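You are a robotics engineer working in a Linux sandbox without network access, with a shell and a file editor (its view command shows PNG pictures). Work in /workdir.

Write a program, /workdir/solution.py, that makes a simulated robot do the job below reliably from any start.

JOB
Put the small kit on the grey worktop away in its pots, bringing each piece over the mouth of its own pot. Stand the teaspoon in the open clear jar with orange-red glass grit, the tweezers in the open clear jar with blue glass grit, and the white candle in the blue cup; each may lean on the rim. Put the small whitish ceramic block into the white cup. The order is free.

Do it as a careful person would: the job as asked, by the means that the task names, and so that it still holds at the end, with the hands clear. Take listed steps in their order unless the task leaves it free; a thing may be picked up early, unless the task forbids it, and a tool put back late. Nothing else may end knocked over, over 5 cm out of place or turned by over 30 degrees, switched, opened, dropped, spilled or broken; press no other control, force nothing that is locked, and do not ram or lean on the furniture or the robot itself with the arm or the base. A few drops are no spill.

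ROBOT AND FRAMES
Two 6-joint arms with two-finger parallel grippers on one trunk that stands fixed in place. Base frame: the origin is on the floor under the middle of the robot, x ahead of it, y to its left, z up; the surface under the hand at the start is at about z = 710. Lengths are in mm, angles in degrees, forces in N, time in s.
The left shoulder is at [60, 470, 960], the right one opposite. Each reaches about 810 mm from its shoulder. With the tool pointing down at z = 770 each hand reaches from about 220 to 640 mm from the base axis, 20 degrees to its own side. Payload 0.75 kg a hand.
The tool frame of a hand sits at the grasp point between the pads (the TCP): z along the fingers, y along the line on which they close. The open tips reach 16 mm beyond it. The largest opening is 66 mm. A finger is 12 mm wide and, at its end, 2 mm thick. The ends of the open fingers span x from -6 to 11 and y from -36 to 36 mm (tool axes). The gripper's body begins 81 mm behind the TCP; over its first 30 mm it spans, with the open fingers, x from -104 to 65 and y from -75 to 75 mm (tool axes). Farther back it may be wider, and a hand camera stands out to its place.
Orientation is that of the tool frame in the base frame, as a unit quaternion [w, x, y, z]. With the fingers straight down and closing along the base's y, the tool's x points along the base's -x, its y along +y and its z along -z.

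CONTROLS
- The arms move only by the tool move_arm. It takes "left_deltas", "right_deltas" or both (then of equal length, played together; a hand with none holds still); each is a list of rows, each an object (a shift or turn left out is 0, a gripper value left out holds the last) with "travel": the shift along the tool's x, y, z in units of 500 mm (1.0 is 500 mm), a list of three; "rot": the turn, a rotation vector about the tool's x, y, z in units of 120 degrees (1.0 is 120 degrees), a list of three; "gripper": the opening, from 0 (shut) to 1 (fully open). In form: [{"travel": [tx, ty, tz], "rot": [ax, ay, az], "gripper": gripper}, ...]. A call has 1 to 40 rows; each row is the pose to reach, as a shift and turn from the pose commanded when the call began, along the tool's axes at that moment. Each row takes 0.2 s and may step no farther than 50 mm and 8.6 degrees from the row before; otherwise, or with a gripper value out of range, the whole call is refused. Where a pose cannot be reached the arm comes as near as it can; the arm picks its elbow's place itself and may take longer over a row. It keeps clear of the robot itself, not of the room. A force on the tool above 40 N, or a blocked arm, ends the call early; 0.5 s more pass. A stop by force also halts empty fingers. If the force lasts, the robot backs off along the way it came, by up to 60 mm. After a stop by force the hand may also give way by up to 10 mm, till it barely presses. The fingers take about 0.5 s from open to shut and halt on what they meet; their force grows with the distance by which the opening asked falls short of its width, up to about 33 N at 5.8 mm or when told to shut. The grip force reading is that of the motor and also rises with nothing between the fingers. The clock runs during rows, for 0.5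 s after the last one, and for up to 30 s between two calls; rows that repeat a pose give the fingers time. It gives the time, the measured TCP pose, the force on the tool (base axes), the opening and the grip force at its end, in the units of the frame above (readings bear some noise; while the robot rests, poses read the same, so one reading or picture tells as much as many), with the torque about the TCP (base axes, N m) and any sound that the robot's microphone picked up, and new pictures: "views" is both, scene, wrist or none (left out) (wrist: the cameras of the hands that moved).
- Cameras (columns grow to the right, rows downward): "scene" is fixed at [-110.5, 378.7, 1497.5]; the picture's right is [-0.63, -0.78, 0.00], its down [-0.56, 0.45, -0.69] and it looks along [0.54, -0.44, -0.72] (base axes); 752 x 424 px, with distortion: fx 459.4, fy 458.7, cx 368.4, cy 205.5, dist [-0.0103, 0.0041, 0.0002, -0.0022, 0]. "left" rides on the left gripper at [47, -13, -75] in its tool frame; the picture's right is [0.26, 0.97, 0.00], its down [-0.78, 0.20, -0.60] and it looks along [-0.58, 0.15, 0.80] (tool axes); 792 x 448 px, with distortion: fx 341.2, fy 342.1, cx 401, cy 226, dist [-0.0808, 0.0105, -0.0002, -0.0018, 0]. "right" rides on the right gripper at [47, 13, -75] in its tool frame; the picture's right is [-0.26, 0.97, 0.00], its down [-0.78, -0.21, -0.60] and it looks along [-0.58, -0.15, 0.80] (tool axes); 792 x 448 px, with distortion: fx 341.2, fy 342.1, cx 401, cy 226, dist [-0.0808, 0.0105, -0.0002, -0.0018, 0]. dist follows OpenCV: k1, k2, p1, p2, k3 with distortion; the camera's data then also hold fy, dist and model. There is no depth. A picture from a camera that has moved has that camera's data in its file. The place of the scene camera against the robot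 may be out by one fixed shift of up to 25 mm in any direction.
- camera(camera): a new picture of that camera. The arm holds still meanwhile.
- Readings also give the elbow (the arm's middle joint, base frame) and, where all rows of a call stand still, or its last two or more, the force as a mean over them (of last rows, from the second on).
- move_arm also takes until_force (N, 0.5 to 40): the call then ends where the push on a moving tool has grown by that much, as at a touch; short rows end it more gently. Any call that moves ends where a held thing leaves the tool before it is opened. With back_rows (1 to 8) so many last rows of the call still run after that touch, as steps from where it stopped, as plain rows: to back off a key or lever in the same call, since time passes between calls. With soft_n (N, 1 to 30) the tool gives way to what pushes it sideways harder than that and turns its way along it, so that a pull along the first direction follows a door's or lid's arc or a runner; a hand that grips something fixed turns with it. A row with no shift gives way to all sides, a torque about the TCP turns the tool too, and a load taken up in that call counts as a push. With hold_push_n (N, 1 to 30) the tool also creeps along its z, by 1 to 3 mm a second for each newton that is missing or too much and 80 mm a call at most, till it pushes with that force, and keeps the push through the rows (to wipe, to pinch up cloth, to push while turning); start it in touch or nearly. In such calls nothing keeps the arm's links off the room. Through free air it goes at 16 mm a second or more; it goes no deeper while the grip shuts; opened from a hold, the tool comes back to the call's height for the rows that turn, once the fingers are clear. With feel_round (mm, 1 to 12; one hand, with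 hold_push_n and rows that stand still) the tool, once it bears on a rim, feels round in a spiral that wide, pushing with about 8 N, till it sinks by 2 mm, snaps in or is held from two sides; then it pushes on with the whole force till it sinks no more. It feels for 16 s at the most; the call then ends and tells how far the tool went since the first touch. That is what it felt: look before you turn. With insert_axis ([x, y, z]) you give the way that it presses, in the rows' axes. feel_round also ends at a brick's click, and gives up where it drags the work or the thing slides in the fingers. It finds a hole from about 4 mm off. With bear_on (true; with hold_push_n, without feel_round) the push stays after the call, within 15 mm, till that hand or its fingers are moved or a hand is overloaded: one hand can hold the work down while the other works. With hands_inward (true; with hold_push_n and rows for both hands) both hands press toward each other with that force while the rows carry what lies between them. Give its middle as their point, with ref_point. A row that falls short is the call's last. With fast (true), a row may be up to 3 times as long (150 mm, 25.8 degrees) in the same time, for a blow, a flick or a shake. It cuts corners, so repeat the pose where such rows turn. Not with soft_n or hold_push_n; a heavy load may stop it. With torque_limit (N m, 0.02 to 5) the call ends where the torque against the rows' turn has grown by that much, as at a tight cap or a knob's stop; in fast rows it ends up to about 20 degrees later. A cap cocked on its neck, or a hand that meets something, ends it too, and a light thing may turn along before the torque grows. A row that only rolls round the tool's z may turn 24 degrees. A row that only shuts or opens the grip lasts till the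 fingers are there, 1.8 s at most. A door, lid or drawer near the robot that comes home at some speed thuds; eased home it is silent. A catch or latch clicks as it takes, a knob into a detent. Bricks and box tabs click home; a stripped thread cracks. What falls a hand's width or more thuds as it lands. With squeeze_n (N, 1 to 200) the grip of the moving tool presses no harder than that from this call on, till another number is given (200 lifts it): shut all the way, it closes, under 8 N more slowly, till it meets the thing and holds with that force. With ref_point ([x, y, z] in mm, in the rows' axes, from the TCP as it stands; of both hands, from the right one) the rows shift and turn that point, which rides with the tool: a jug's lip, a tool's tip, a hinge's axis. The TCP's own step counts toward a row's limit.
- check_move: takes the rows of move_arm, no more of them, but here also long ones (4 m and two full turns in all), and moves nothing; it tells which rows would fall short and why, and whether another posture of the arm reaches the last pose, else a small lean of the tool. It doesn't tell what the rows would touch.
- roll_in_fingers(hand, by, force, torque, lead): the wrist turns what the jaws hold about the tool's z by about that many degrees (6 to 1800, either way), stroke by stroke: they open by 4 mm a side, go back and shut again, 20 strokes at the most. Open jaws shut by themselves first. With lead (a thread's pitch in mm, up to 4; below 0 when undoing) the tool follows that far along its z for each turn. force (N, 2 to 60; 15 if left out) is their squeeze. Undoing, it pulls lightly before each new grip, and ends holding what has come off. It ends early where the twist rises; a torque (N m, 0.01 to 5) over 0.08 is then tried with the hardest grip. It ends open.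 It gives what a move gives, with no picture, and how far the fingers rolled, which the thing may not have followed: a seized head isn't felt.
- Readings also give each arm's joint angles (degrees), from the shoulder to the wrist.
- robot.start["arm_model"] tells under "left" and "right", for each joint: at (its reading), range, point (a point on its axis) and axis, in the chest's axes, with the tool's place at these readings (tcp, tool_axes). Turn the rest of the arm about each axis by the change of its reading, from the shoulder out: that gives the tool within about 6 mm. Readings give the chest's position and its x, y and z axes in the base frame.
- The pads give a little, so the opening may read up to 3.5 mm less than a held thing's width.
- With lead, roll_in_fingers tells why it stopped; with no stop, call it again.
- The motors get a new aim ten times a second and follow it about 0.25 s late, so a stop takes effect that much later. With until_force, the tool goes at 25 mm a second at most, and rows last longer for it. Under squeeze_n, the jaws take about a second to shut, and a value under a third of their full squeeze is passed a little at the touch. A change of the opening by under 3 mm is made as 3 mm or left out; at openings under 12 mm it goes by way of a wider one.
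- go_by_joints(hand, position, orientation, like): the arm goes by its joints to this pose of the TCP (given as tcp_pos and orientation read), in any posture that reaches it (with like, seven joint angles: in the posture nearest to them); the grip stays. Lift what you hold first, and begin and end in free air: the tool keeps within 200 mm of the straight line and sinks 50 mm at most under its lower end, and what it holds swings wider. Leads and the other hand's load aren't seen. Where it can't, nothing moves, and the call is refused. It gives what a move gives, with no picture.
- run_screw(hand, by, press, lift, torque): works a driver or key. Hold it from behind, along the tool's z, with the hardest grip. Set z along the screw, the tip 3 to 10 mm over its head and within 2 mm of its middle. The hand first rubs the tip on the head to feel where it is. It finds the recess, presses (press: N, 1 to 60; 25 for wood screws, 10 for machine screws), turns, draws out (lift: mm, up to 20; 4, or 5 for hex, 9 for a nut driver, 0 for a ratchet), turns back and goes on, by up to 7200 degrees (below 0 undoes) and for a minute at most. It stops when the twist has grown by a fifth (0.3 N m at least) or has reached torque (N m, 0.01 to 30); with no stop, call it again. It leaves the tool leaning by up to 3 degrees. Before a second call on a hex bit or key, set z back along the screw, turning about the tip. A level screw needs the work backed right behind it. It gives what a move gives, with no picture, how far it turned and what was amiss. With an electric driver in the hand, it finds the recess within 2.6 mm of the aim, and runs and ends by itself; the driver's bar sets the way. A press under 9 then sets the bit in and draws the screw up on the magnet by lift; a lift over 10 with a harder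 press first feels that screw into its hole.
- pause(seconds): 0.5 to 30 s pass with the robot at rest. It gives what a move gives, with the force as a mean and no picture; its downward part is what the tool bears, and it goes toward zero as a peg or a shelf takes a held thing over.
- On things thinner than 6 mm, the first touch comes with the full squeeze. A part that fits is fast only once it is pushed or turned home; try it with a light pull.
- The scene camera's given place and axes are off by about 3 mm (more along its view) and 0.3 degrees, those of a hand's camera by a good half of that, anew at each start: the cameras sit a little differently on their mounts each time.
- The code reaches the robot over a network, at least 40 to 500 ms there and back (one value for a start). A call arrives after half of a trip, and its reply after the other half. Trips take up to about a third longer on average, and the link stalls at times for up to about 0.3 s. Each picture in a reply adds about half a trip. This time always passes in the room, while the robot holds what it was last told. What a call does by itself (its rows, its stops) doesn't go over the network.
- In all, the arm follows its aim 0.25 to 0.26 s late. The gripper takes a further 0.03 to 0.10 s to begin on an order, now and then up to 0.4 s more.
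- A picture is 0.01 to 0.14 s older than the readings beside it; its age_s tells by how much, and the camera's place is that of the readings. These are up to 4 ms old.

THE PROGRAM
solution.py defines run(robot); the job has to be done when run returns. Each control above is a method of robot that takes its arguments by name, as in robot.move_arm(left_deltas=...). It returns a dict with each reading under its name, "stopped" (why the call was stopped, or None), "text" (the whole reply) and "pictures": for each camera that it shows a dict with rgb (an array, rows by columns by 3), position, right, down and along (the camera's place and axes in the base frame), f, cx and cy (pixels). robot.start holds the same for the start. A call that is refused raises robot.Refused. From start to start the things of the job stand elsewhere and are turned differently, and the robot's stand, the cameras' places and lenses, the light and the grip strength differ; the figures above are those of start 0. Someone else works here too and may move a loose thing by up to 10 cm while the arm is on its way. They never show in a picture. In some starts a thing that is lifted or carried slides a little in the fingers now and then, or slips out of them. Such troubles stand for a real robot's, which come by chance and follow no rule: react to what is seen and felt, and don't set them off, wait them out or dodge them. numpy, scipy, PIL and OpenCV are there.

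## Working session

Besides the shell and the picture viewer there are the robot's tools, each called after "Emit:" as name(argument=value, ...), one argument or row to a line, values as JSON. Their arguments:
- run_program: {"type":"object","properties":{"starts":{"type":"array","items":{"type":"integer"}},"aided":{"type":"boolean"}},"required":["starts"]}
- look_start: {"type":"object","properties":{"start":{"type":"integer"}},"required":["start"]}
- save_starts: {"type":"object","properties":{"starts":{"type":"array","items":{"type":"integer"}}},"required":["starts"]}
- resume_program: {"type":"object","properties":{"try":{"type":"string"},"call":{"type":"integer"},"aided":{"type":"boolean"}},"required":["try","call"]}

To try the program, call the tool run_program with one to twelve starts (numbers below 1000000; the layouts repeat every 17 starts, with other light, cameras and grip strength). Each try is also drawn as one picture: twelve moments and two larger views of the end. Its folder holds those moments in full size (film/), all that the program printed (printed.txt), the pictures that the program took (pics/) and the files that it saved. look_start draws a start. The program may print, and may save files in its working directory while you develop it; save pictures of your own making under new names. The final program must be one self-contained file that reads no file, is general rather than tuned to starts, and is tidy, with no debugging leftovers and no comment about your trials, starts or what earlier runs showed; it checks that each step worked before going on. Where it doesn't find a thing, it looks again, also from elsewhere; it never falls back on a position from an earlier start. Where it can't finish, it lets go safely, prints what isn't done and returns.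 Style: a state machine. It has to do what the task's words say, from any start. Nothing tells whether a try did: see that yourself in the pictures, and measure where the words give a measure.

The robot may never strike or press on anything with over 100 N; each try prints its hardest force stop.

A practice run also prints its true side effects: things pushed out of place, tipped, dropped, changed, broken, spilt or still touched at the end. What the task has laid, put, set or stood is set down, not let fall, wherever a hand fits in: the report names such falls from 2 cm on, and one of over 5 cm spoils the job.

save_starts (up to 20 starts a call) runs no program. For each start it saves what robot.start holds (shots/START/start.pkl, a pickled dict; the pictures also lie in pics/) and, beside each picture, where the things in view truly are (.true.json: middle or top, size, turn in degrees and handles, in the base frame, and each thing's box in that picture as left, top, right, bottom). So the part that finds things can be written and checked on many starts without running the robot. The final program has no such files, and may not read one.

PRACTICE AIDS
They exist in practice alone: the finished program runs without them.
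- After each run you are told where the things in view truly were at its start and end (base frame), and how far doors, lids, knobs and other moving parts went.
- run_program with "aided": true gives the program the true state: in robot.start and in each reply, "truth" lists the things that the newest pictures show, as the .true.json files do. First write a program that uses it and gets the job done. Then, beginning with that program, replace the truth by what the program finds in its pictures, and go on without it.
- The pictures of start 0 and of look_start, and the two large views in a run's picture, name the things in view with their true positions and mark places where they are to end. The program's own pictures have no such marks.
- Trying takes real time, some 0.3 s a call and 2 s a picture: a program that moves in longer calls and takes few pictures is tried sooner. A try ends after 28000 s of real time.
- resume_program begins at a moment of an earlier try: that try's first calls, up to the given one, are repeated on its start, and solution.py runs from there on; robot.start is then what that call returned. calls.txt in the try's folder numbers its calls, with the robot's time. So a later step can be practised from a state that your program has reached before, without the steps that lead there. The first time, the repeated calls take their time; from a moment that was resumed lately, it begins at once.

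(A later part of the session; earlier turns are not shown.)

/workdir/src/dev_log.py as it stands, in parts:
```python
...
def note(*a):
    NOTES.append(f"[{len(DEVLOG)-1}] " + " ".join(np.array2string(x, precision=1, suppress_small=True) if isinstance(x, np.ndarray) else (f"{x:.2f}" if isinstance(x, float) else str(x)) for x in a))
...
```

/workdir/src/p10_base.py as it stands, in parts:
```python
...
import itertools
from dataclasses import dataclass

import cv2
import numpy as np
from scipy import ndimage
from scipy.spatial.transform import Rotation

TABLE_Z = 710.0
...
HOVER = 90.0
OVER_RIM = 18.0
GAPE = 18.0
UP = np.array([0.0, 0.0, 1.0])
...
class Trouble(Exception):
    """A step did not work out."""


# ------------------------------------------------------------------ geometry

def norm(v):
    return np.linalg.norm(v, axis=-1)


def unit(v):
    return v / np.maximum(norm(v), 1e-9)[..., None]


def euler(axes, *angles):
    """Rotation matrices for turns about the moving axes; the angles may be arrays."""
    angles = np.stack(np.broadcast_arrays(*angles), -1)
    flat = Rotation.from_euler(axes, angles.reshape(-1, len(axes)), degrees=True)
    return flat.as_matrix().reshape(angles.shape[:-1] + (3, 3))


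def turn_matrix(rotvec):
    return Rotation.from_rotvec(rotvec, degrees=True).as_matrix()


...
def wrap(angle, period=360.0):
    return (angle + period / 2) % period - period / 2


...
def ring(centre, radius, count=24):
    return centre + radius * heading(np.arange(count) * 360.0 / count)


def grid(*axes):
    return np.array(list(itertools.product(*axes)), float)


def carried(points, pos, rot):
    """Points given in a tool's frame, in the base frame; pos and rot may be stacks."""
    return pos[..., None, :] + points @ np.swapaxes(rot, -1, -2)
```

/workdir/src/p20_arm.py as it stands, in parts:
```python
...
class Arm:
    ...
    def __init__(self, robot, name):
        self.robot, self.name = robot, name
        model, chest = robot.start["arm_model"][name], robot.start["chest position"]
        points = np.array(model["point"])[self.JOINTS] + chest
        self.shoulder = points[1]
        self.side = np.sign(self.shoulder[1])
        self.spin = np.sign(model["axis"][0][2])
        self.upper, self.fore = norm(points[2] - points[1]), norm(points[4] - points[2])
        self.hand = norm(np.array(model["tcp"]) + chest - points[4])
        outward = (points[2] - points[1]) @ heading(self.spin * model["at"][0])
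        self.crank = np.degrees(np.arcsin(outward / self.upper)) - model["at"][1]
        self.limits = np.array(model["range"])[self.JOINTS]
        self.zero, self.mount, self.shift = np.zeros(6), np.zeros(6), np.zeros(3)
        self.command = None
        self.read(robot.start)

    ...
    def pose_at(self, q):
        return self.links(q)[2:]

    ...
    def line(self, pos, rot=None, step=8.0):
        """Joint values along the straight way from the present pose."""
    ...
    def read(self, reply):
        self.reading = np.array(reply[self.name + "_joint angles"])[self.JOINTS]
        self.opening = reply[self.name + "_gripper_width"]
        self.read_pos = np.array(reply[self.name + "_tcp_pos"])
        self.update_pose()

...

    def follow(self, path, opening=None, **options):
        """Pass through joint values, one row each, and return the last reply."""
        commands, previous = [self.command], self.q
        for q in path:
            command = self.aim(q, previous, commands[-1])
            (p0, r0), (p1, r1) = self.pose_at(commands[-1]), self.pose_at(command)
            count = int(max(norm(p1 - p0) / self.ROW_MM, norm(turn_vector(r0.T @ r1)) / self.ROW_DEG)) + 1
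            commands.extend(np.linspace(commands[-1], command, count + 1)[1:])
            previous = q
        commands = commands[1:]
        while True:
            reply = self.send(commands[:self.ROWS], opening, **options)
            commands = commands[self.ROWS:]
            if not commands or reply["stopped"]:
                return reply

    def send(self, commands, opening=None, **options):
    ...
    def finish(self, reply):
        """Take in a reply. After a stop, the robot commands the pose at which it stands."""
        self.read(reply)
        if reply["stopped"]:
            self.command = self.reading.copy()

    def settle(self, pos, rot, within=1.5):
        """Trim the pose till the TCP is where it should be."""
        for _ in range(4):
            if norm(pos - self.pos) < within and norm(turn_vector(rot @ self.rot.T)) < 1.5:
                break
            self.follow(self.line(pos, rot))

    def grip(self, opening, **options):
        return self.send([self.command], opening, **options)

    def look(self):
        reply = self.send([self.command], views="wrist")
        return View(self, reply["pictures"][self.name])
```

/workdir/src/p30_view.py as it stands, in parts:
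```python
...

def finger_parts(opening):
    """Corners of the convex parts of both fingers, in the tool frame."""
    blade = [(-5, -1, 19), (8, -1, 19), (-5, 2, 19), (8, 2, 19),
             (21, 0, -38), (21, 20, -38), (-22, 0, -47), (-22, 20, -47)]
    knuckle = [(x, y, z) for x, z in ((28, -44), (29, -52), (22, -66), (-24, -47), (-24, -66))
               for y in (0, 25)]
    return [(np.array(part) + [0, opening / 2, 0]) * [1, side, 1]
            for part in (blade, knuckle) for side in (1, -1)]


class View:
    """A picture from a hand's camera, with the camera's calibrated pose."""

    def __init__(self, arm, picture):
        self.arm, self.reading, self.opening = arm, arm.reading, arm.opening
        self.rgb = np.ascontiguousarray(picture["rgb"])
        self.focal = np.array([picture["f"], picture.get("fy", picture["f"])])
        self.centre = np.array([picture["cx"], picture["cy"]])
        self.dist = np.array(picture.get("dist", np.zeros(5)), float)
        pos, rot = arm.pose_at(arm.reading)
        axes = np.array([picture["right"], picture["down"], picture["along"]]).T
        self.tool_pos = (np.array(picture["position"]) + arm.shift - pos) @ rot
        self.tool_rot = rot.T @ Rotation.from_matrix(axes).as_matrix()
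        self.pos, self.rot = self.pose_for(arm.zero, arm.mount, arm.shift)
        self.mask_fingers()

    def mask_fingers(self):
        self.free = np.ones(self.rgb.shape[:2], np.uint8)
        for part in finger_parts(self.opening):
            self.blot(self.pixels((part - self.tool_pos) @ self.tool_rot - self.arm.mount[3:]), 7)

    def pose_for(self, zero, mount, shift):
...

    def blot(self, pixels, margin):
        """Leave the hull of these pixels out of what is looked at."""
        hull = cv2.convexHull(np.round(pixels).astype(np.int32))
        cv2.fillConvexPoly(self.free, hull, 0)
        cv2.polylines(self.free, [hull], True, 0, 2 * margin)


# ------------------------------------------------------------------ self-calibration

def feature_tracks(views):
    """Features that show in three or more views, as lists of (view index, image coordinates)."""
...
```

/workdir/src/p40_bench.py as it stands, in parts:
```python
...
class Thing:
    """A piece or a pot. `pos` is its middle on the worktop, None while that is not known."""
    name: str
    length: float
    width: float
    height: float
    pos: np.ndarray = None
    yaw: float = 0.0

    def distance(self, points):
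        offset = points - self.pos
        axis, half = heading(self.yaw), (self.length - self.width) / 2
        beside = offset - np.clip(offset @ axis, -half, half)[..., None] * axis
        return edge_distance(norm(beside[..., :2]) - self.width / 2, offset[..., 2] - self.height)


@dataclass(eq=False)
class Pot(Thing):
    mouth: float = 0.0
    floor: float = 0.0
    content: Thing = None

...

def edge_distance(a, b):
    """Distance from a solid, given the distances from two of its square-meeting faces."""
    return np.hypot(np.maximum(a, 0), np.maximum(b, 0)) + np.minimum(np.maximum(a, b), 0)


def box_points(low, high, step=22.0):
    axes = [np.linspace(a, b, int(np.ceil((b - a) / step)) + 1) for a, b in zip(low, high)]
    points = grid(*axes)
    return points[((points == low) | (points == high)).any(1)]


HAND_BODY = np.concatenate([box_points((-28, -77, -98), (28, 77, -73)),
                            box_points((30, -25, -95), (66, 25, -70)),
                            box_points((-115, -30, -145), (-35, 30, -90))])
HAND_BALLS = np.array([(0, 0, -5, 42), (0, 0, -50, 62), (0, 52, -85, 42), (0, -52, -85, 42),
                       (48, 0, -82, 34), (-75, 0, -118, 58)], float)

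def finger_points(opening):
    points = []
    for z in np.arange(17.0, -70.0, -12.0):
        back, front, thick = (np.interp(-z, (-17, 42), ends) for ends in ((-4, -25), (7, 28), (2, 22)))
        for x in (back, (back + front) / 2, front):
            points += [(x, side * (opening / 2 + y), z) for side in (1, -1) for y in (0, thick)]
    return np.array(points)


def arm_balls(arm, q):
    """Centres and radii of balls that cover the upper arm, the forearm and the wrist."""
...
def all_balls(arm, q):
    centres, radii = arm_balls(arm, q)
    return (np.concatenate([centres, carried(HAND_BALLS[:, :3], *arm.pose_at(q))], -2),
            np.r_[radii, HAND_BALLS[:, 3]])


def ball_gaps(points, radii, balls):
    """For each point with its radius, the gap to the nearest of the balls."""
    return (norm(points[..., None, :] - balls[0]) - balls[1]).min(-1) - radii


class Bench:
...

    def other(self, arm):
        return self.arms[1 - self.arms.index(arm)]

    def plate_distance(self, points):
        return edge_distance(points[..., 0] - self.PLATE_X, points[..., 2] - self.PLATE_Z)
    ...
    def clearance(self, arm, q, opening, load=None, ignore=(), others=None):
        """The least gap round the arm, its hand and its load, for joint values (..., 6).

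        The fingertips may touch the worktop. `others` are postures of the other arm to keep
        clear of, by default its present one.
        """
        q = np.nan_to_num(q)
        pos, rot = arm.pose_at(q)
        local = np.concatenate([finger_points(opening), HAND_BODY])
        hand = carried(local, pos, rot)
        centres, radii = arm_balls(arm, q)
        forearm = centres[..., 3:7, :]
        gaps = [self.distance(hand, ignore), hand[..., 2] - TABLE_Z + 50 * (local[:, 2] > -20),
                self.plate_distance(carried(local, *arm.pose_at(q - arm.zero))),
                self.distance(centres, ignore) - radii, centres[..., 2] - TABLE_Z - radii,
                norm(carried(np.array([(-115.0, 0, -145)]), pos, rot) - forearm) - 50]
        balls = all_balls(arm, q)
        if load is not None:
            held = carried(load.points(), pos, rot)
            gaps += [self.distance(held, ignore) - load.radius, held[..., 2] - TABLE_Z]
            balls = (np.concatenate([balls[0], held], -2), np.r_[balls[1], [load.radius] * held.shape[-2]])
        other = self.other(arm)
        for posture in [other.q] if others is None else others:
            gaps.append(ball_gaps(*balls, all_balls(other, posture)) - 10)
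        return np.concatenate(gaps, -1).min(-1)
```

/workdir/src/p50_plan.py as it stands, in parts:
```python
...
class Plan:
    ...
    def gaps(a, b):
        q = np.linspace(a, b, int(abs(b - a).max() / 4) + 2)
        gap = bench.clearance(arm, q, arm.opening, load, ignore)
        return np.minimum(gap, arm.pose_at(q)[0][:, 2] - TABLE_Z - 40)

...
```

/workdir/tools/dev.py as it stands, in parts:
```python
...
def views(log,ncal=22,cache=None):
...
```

View /workdir/view/a.png

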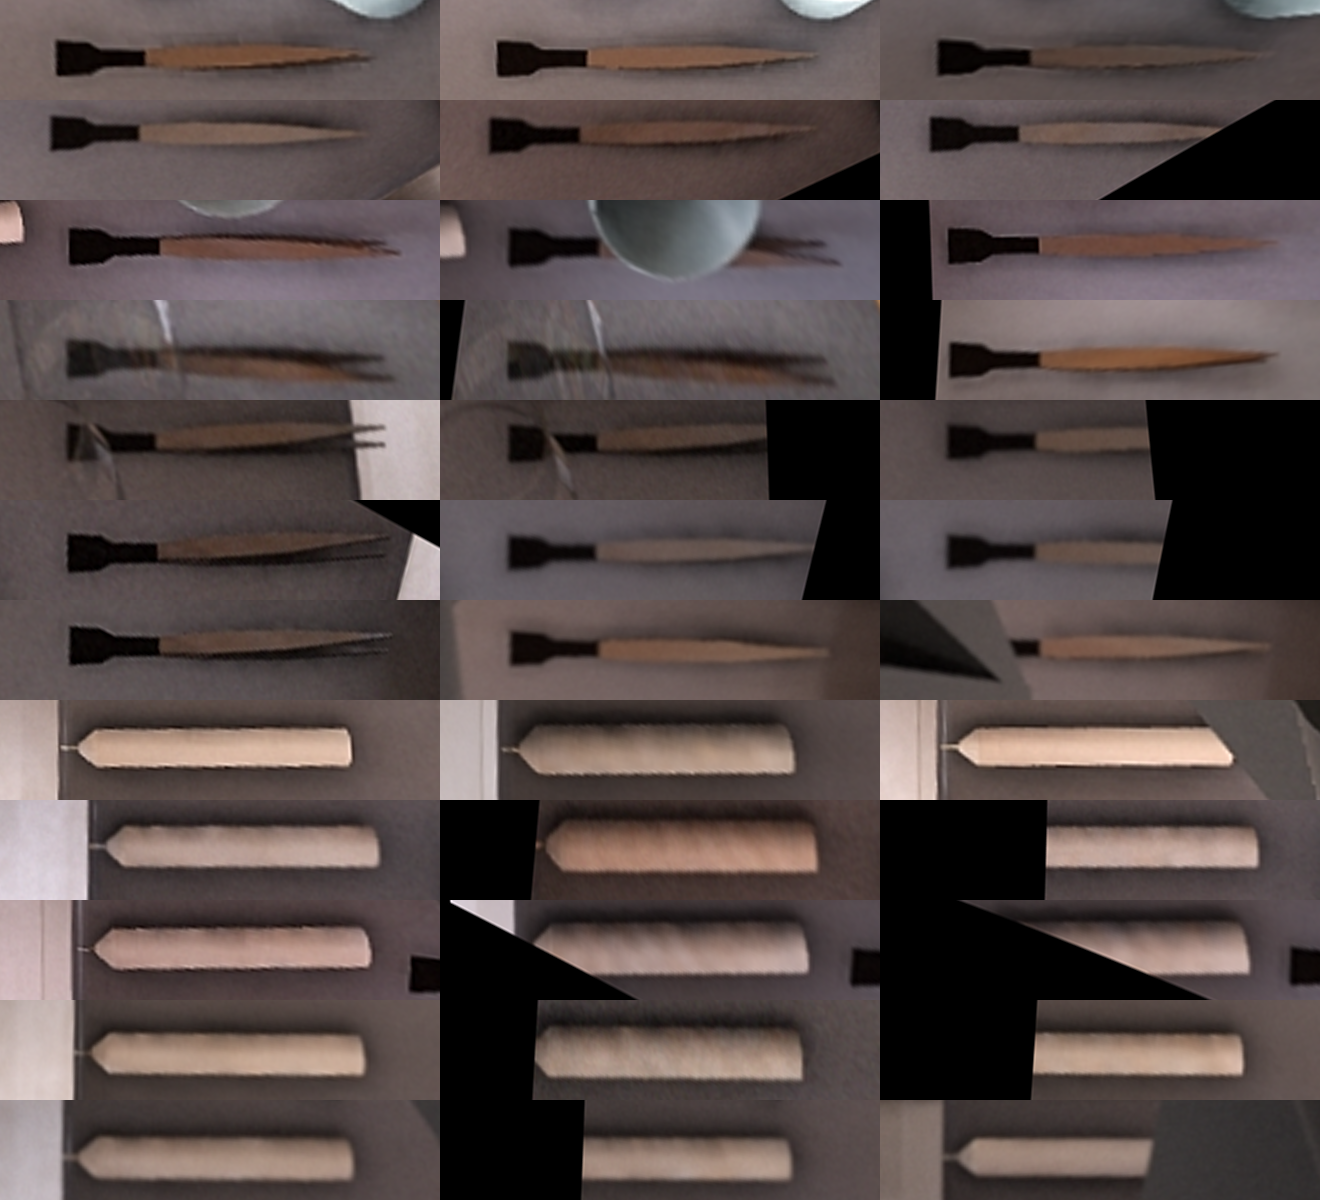

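```bash
cd /workdir && cp -r src /tmp/src_bak1 && python3 - <<'E'
def sub(p,a,b):
    s=open(p).read(); assert a in s,(p,a); open(p,'w').write(s.replace(a,b))
# ---- base
sub('src/p10_base.py','from dataclasses import dataclass\n','from dataclasses import dataclass, replace\nfrom enum import Enum\n')
sub('src/p10_base.py','from scipy import ndimage\n','')
sub('src/p10_base.py','OVER_RIM = 18.0','OVER_RIM = 28.0')
sub('src/p10_base.py','''    """A step did not work out."""
''','''    """A step did not work out."""


class Stopped(Trouble):
    """The robot ended a move early."""
''')
# ---- arm
sub('src/p20_arm.py','        self.command = None\n','        self.command = self.partner = self.camera = None\n')
sub('src/p20_arm.py','''    def follow(self, path, opening=None, **options):
        """Pass through joint values, one row each, and return the last reply."""''','''    def follow(self, path):
        """Pass through joint values, one row each."""''')
sub('src/p20_arm.py','''        commands = commands[1:]
        while True:
            reply = self.send(commands[:self.ROWS], opening, **options)
            commands = commands[self.ROWS:]
            if not commands or reply["stopped"]:
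                return reply
''','''        for first in range(1, len(commands), self.ROWS):
            self.send(commands[first:first + self.ROWS])

    def glide(self, pos, rot=None, step=8.0):
        self.follow(self.line(pos, rot, step))
''')
sub('src/p20_arm.py','''            self.command = self.reading.copy()
''','''            self.command = self.reading.copy()
            raise Stopped(f"the {self.name} arm stopped: {reply['stopped']}")
''')
sub('src/p20_arm.py','''            self.follow(self.line(pos, rot))

    def grip(self, opening, **options):
        return self.send([self.command], opening, **options)

    def look(self):
        reply = self.send([self.command], views="wrist")
        return View(self, reply["pictures"][self.name])
''','''            self.glide(pos, rot)

    def touch_down(self, pos, rot):
        """Sink till the fingertips rest on the worktop near this pose, then ease the push."""
        for depth in np.arange(0.0, 14.0, 1.5):
            self.glide(pos - depth * UP, rot, 2.0)
            note("touch", depth, self.pos - pos, np.array(self.robot.last[self.name + "_ft_force"]))  #dev
            if self.pos[2] - pos[2] + depth > 3.0:
                break
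        self.follow([self.q])

    def grip(self, opening):
        self.send([self.command], opening)

    def look(self):
        return View(self, self.send([self.command], views="wrist")["pictures"][self.name])
''')
# ---- view
s=open('src/p30_view.py').read()
i,j=s.index('def finger_parts'),s.index('class View:')
fp=s[i:j]; s=s[:i]+s[j:]
s=s.replace('''        self.rgb = np.ascontiguousarray''','''        self.partner_reading, self.partner_opening = arm.partner.reading, arm.partner.opening
        self.rgb = np.ascontiguousarray''')
s=s.replace('''    def mask_fingers(self):
        self.free = np.ones(self.rgb.shape[:2], np.uint8)
        for part in finger_parts(self.opening):
            self.blot(self.pixels((part - self.tool_pos) @ self.tool_rot - self.arm.mount[3:]), 7)
''','''    def mask_robot(self):
        """Mark as not free what the hand's own fingers and the other arm cover."""
        self.free = np.ones(self.rgb.shape[:2], np.uint8)
        for part in finger_parts(self.opening):
            self.blot((part - self.tool_pos) @ self.tool_rot - self.arm.mount[3:])
        partner = self.arm.partner
        for part in arm_parts(partner, self.partner_reading + partner.zero, self.partner_opening):
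            self.blot((part - self.pos) @ self.rot)

    def blot(self, local):
        local = local[local[:, 2] > 0]
        if len(local):
            hull = cv2.convexHull(np.round(self.pixels(local)).astype(np.int32))
            cv2.fillConvexPoly(self.free, hull, 0)
            cv2.polylines(self.free, [hull], True, 0, 14)
''')
i,j=s.index('\n    def blot(self, pixels, margin)'),s.index('\n\n# ------------------------------------------------------------------ self-cal')
s=s[:i]+s[j:]
s=s.replace('mask_fingers','mask_robot')
open('src/p30_view.py','w').write(s)
# ---- bench
sub('src/p40_bench.py','''HAND_BODY = np.concatenate([box_points((-28, -77, -98), (28, 77, -73)),
                            box_points((30, -25, -95), (66, 25, -70)),
                            box_points((-115, -30, -145), (-35, 30, -90))])
''','''HAND_BOXES = [box_points((-28, -77, -98), (28, 77, -73)), box_points((30, -25, -95), (66, 25, -70)),
              box_points((-115, -30, -145), (-35, 30, -90))]
''')
sub('src/p40_bench.py','np.concatenate([finger_points(opening), HAND_BODY])','np.concatenate([finger_points(opening)] + HAND_BOXES)')
sub('src/p40_bench.py','def finger_points(opening):',fp+'def finger_points(opening):')
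sub('src/p40_bench.py','def ball_gaps(','''def arm_parts(arm, q, opening):
    """Convex sets of points that together cover the arm and its hand."""
    ball = unit(grid(*[(-1, 0, 1)] * 3))
    return ([carried(part, *arm.pose_at(q)) for part in finger_parts(opening) + HAND_BOXES]
            + [centre + radius * ball for centre, radius in zip(*arm_balls(arm, q))])


def ball_gaps(''')
sub('src/p40_bench.py','''    def other(self, arm):
        return self.arms[1 - self.arms.index(arm)]

''','')
sub('src/p40_bench.py','''        other = self.other(arm)
        for posture in [other.q] if others is None else others:
            gaps.append(ball_gaps(*balls, all_balls(other, posture)) - 10)''','''        for posture in [arm.partner.q] if others is None else others:
            gaps.append(ball_gaps(*balls, all_balls(arm.partner, posture)) - 10)''')
sub('src/p40_bench.py','''    name: str
    length: float''','''    name: str
    shape: Shape
    length: float''')
sub('src/p40_bench.py','''offset[..., 2] - self.height)


@dataclass(eq=False)
class Pot''','''offset[..., 2] - self.height)

    def solids(self):
        return self.shape.solids(self.pos, euler("Z", self.yaw))


@dataclass(eq=False)
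class Pot''')
s=open('src/p40_bench.py').read()
i,j=s.index('    def distance(self, points):\n        """A piece in the pot'),s.index('def edge_distance')
s=s[:i]+'''    def cone(self):
        """The height and the top radius of the room that a piece leaning in the pot may take."""
        top = self.height if self.content is None else max(self.height, self.floor + self.content.span)
        return top, self.mouth * (2 * top / self.height - 1)

    def distance(self, points):
        top, radius = self.cone()
        offset = points - self.pos
        beside = norm(offset[..., :2]) - radius * np.minimum(offset[..., 2] / top, 1)
        return np.minimum(super().distance(points), edge_distance(beside, offset[..., 2] - top))

    def solids(self):
        top, radius = self.cone()
        rim = ring(self.pos + self.height * UP, self.width / 2)
        return [np.r_[ring(self.pos, self.width / 2), rim], np.r_[rim, ring(self.pos + top * UP, radius / 2)]]


@dataclass(eq=False)
class Piece(Thing):
    """`girth` bounds the opening of a good grip. `grips` lead straight to the pot; `shifts`
    only serve to lay the piece elsewhere. The first of the grips is the best. A piece that is
    not `standing` is turned on end; `drop` is how far over the pot's floor it is let go."""
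    pot: Pot = None
    girth: tuple = ()
    grips: np.ndarray = None
    shifts: np.ndarray = None
    standing: bool = False
    drop: float = 2.0
    tries: int = 0

    @property
    def span(self):
        return self.height if self.standing else self.length


'''+s[j:]
open('src/p40_bench.py','w').write(s)
E
cat > src/p35_shape.py <<'E'
# ------------------------------------------------------------------ shapes

@dataclass
class Shape:
    """How a thing looks. The origin is its middle on the worktop, and x points to its foot.

    `parts` are convex solids, each with the cue that marks it in a picture. `samples` are
    points just inside and outside the outline, by cue. It looks the same after `turn` degrees.
    """
    turn: float
    parts: list
    samples: list

    def solids(self, pos, rot):
        return [carried(part, pos, rot) for _, part in self.parts]


def lofted(turn, *runs):
    """A shape from runs of cross-sections, each run headed by its cue."""
    parts = [(cue, np.concatenate(pair)) for cue, *cuts in runs for pair in zip(cuts, cuts[1:])]
    samples = []
    for cue, *cuts in runs:
        skin = [np.linspace(a, b, int(norm(a - b).max() / 7) + 1, endpoint=False)
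                for a, b in zip(cuts, cuts[1:])]
        skin = np.concatenate(skin + [cuts[-1][None]])
        spine = skin.mean(1, keepdims=True)
        halo = skin + 4 * unit(skin - spine)
        ends = [skin[i] + 4 * unit(spine[i] - spine[j]) for i, j in ((0, 1), (-1, -2))]
        inner = np.concatenate([skin - 0.7 * unit(skin - spine), spine], 1).reshape(-1, 3)
        samples.append((cue, inner, np.concatenate([halo.reshape(-1, 3)] + ends)))
    return Shape(turn, parts, samples)


def oval(x, half_width, low, high):
    a = np.radians(np.arange(6) * 60.0)
    return np.c_[np.full(6, x), half_width * np.cos(a), (low + high + (high - low) * np.sin(a)) / 2]


def block_shape(turn, length, height):
    """A block is known by its top face; its sides may be as grey as the worktop."""
    def face(z, grow=0.0):
        return box_points((-length / 2 - grow, -13 - grow, -1), (length / 2 + grow, 13 + grow, 1), 3.5)[1::2]

    def outline(z, grow=0.0):
        corners = np.array([(1, 1), (-1, 1), (-1, -1), (1, -1)]) * [length / 2 + grow, 13 + grow]
        edge = np.linspace(corners, np.roll(corners, 1, 0), 8, endpoint=False).reshape(-1, 2)
        return np.c_[edge, np.full(len(edge), z)]

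    parts = [("pale", outline(height)), (None, np.r_[outline(0), outline(height)])]
    return Shape(turn, parts, [("light", outline(height, -1.5), outline(height, 1.5)),
                               ("pale", outline(height, -4), outline(height, 6))])


def cup_shape(cue):
    return lofted(0, (cue, ring(0 * UP, 25, 16), ring(56 * UP, 37, 16)))


def grit_shape(cue):
    return lofted(0, (cue, ring(5 * UP, 30, 24), ring(16 * UP, 29, 24)))


TWEEZERS = lofted(360, ("black", oval(-79, 8.5, 0, 2), oval(-64, 8.5, 0, 2), oval(-58, 4, 0, 2), oval(-37, 4, 0, 2)),
                  ("metal", oval(-34, 4, 0, 3), oval(-10, 5.5, 0, 4), oval(25, 5.5, 0, 5), oval(70, 1.5, 0, 7)))
SPOON = lofted(360, ("metal", oval(-69, 4.5, 0, 3), oval(21, 2.5, 11, 13), oval(27, 7, 8, 13), oval(36, 13, 2, 12),
                     oval(50, 14, 0, 11), oval(61, 11, 3, 10), oval(69, 4, 7, 9)))
CANDLE = lofted(360, ("pale", oval(-66, 2, 7, 11), oval(-56, 9, 0, 18), oval(66, 9, 0, 18)))


E
python3 - <<'E'
p='/workdir/src/p35_shape.py'; s=open(p).read()
i,j=s.index('    def face('),s.index('    def outline(')
open(p,'w').write(s[:i]+s[j:])
E
cat > src/p45_sight.py <<'E'
# ------------------------------------------------------------------ finding things

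class Sheet:
    """A view redrawn on a plane, in log colours. The plane's normal is the third axis."""

    STEP = 1.5

    def __init__(self, view, origin, axes, size):
        self.origin, self.axes = origin, axes
        self.eye = (view.pos - origin) @ axes
        rows, columns = np.indices([int(side / self.STEP) for side in size]) * self.STEP
        self.points = origin + rows[..., None] * axes[:, 0] + columns[..., None] * axes[:, 1]
        local = (self.points - view.pos) @ view.rot
        pixels = view.pixels(local).astype(np.float32)
        blur = np.clip(0.3 * self.STEP * view.focal[0] / abs(self.eye[2]), 0.5, 2.0)
        rgb = cv2.GaussianBlur(view.rgb.astype(np.float32), None, blur)
        self.colour = np.log(cv2.remap(rgb, pixels, None, cv2.INTER_LINEAR, borderMode=cv2.BORDER_REPLICATE) + 8)
        self.shown = cv2.remap(view.free, pixels, None, cv2.INTER_NEAREST) > 0
        self.shown &= (local[..., 2] > 20) & (norm(local) < 3 * abs(self.eye[2]))
        self.valid, self.cues = self.shown, {}

    def cells(self, points):
        """Where the camera sees points against the plane, as row and column."""
        offset = (points - self.origin) @ self.axes - self.eye
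        depth = np.maximum(-offset[..., 2:] / self.eye[2], 0.05)
        return (self.eye[:2] + offset[..., :2] / depth) / self.STEP

    def sample(self, cue, points):
        """For points of shape (n, m, 3): 1 for the cue, -1 against, 0 unknown. With no cue, 1 if seen."""
        image = (self.valid * (1 if cue is None else 2 * self.cues[cue] - 1)).astype(np.float32)
        cells = self.cells(points)[..., ::-1].astype(np.float32)
        return np.concatenate([cv2.remap(image, cells[k:k + 30000], None, cv2.INTER_LINEAR)
                               for k in range(0, len(cells), 30000)])

    def hide(self, solids):
        self.valid = self.shown & ~self.silhouette(solids, 4)

    def silhouette(self, solids, margin=0.0):
        mask = np.zeros(self.shown.shape, np.uint8)
        for solid in solids:
            hull = cv2.convexHull(np.round(16 * self.cells(solid)[:, ::-1]).astype(np.int32))
            cv2.fillConvexPoly(mask, hull, 1, shift=4)
            if margin:
                cv2.polylines(mask, [hull], True, 1, int(2 * margin / self.STEP), shift=4)
        return mask > 0

    def relief(self, values, reach):
        """The values less the median of the valid cells within reach; a chequer cancels the others."""
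        low = values[self.valid].min(initial=9)
        chequer = 255 * (np.indices(self.valid.shape).sum(0) % 2)[..., None]
        levels = np.where(self.valid[..., None], np.clip((values - low) * 60, 1, 254).round(), chequer)
        median = cv2.medianBlur(levels.astype(np.uint8), 2 * int(reach / self.STEP) + 1)
        return values - low - cv2.blur(median.astype(np.float32), (6, 6)).reshape(values.shape) / 60


def ramp(values, low, high):
    return np.clip((values - low) / (high - low), 0, 1)


def find_furniture(bench, points, views):
    """The shelves' front from the feature points, and the worktop's edge from its step in brightness."""
    high = points[(points[:, 2] > TABLE_Z + 140) & (abs(points[:, 1]) < bench.HALF_WIDTH) & (points[:, 0] > 450)]
    if len(high) < 20:
        raise Trouble("the shelves were not found")
    bench.shelf_x = np.percentile(high[:, 0], 3)
    front = bench.shelf_x - 430
    steps = []
    for view in views:
        sheet = Sheet(view, np.array([front, -500, TABLE_Z]), np.eye(3), (110, 1000))
        light, both = sheet.colour.mean(2), sheet.shown[2:] & sheet.shown[:-2]
        steps.append(np.ma.array(np.minimum(abs(light[2:] - light[:-2]), 0.4), mask=~both))
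    bench.edge_x = front + Sheet.STEP * (1 + np.ma.concatenate(steps, 1).mean(1).argmax())


def worktop_sheet(bench, view):
    """A view on the worktop's plane, with a map from 0 to 1 for each cue."""
    front = bench.edge_x + 6
    sheet = Sheet(view, np.array([front, -bench.HALF_WIDTH, TABLE_Z]), np.eye(3),
                  (bench.shelf_x - 5 - front, 2 * bench.HALF_WIDTH))
    contrast = sheet.relief(sheet.colour, 75)
    light = contrast.mean(2)
    fine = sheet.relief(light[..., None], 21)[..., 0]
    shade = np.clip(light, -0.6, 0)
    red = contrast[..., 0] - contrast[..., 1] + 0.1 * shade
    yellow = contrast[..., 1] - contrast[..., 2] + 0.05 * shade
    label = ramp(light, 0.15, 0.3) / 2
    bright = np.maximum(ramp(light, 0.1, 0.3), ramp(yellow - abs(red) / 3, 0.025, 0.065))
    sheet.cues = {
        "orange": np.maximum(ramp(red, 0.25, 0.45), label),
        "blue": np.maximum(ramp(-yellow, 0.06, 0.14) * ramp(-red, 0.05, 0.12), label),
        "teal": ramp(-red, 0.05, 0.12) * ramp(yellow, -0.14, -0.07),
        "pale": bright * ramp(red, -0.17, -0.13) * ramp(-red, -0.25, -0.15),
        "light": ramp(light, -1.3, 1.3),
        "black": ramp(-light, 0.6, 1.1),
        "metal": np.maximum(ramp(yellow + red / 2, 0.04, 0.1), ramp(abs(fine), 0.1, 0.3))}
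    return sheet


def match(sheets, shape, pos, rot, count=None):
    """How well the shape fits at each of these poses; `count` thins out its sample points."""
    total = np.zeros(len(pos))
    points = sum(len(inner) for _, inner, _ in shape.samples)
    stride = 1 if count is None else points // count | 1
    for cue, inner, outer in shape.samples:
        for local, weight in ((inner[::stride], 1.0), (outer[::stride], -1.0 if cue == "light" else -0.5)):
            world = carried(local, pos, rot).astype(np.float32)
            for sheet in sheets:
                total += weight * sheet.sample(cue, world).sum(1)
    return total * stride / points


def judge(sheets, shape, pos, rot):
    """By how much the shape stands out from its surroundings (0 to 1), and how many times it is seen."""
    solids, cues = shape.solids(pos, rot), sorted({cue for cue, _ in shape.parts if cue})
    points = carried(np.concatenate([inner for _, inner, _ in shape.samples]), pos, rot)
    sums = np.zeros((len(cues), 4))
    for sheet in sheets:
        around = ~sheet.silhouette(solids, 3) & sheet.valid
        for k, cue in enumerate(cues):
            own = [solid for solid, part in zip(solids, shape.parts) if part[0] == cue]
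            inside = sheet.cues[cue][sheet.silhouette(own) & sheet.valid]
            outside = sheet.cues[cue][sheet.silhouette(own, 11) & around]
            sums[k] += inside.sum(), len(inside), outside.sum(), len(outside)
    contrast = sums[:, 0] / (sums[:, 1] + 10) - sums[:, 2] / (sums[:, 3] + 10)
    weight = np.minimum(sums[:, 1], 100)
    return contrast @ weight / (weight.sum() + 1e-9), sum(sheet.sample(None, points[None]).mean() for sheet in sheets)


def climb(score, start, spans, rounds=4):
    """The best values near `start`, by grids that shrink round the best point."""
    steps = grid(*[np.linspace(-span, span, 7 if span else 1) for span in spans])
    steps = steps[np.argsort(norm(steps), kind="stable")]
    for k in range(rounds):
        values = start + steps * 0.4 ** k
        start = values[np.argmax(score(values))]
    return start


def on_worktop(places):
    """Poses for rows of x, y and yaw."""
    return places * [1, 1, 0] + TABLE_Z * UP, euler("Z", places[..., 2])


@dataclass
class Sighting:
    """A place (x, y, yaw) with its match, its contrast and the number of times it is seen."""
    place: np.ndarray
    score: float
    contrast: float
    seen: float


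def refine(sheets, shape, place, span, stay=0.0):
    """The best place within `span` mm and degrees; `stay` is the cost of straying that far."""
    def score(places):
        return match(sheets, shape, *on_worktop(places)) - stay * norm((places - place) / span) ** 2

    best = climb(score, place, (span, span, span if shape.turn else 0))
    return Sighting(best, score(best[None])[0], *judge(sheets, shape, *on_worktop(best)))


def search(sheets, shape):
    """The best place of the shape anywhere in the sheets."""
    spots = sheets[0].points[::2, ::2].reshape(-1, 3)
    cue, inner, _ = shape.samples[-1]
    middle = (spots + inner.mean(0) * UP).astype(np.float32)
    votes = sum(sheet.sample(cue, middle.reshape(-1, 1, 3))[:, 0] for sheet in sheets)
    spots = spots[np.argsort(-votes)[:min(1500, (votes > -0.3).sum() + 1)]]
    yaws = np.arange(0, max(shape.turn, 1), 6.0)
    places = np.c_[np.repeat(spots[:, :2], len(yaws), 0), np.tile(yaws, len(spots))]
    scores = match(sheets, shape, np.repeat(spots, len(yaws), 0), np.tile(euler("Z", yaws), (len(spots), 1, 1)), 24)
    found = []
    for _ in range(3):
        best = places[np.argmax(scores)]
        scores[(norm(places[:, :2] - best[:2]) < 25) & (abs(wrap(places[:, 2] - best[2])) < 100)] = -99
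        found.append(refine(sheets, shape, best, 6))
    best = max(found, key=lambda sighting: sighting.score)
    turned = refine(sheets, shape, best.place + [0, 0, shape.turn / 2], 6)
    return max(best, turned, key=lambda sighting: sighting.score)


def hide_others(bench, sheets, thing):
    solids = [solid for other in bench.things if other is not thing and other.pos is not None
              for solid in other.solids()]
    for sheet in sheets:
        sheet.hide(solids)


def find(bench, sheets, thing):
    """Search the sheets for a thing in each of its forms; note its place and return True if it's there."""
    hide_others(bench, sheets, thing)
    sightings = [search(sheets, form["shape"]) for form in thing.forms]
    merits = [sighting.contrast * min(1, sighting.seen / min(1.2, 0.6 * len(sheets))) for sighting in sightings]
    best = np.argmax(merits)
    note("find", thing.name, best, sightings[best].place, np.array([(s.score, 10 * s.contrast, s.seen) for s in sightings]).ravel())  #dev
    if merits[best] < 0.55:
        return False
    vars(thing).update(thing.forms[best])
    thing.put(sightings[best].place)
    return True


def recheck(bench, sheet, thing):
    """The sighting of a thing near its known place in one sheet."""
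    hide_others(bench, [sheet], thing)
    sighting = refine([sheet], thing.shape, np.r_[thing.pos[:2], thing.yaw], 9, 0.02)
    note("recheck", thing.name, sighting.place - np.r_[thing.pos[:2], thing.yaw], sighting.contrast, float(sighting.seen))  #dev
    return sighting


def change_sheet(before, after, middle, normal):
    """The upright plane through `middle`; its cues mark what differs between the two views."""
    across = np.cross(UP, normal)
    frame = middle - 170 * across - 210 * UP, np.array([across, UP, normal]).T, (340, 420)
    old, sheet = Sheet(before, *frame), Sheet(after, *frame)
    sheet.valid = sheet.shown = sheet.shown & old.shown
    changed = ramp(norm(sheet.relief(sheet.colour - old.colour, 45)), 0.1, 0.3)
    sheet.cues = dict.fromkeys(("pale", "black", "metal"), changed)
    return sheet


def fit_upright(sheet, shape, pos, rot, pivot, spans):
    """Fit a piece that is about upright, by a swing about the pivot, a slide down and a side shift.

    Returns the motion as a turn and a shift, the piece's contrast and how much of it is seen.
    """
    across, _, normal = sheet.axes.T

    def motion(values):
        turn = turn_matrix(values[..., :1] * normal)
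        shift = (turn @ (-pivot - values[..., 1:2] * UP)[..., None])[..., 0]
        return turn, pivot + shift + values[..., 2:] * across

    def score(values):
        turn, shift = motion(values)
        return match([sheet], shape, turn @ pos + shift, turn @ rot) - 0.04 * norm(values / spans) ** 2

    values = grid(*[np.arange(-span, span + 1, step) for span, step in zip(spans, (2, 6, 4))])
    best = climb(score, values[np.argmax(score(values))], (2, 4, 3))
    turn, shift = motion(best)
    note("upright", best, *map(float, judge([sheet], shape, turn @ pos + shift, turn @ rot)))  #dev
    return turn, shift, *judge([sheet], shape, turn @ pos + shift, turn @ rot)


E
```

```text
(no output)
```

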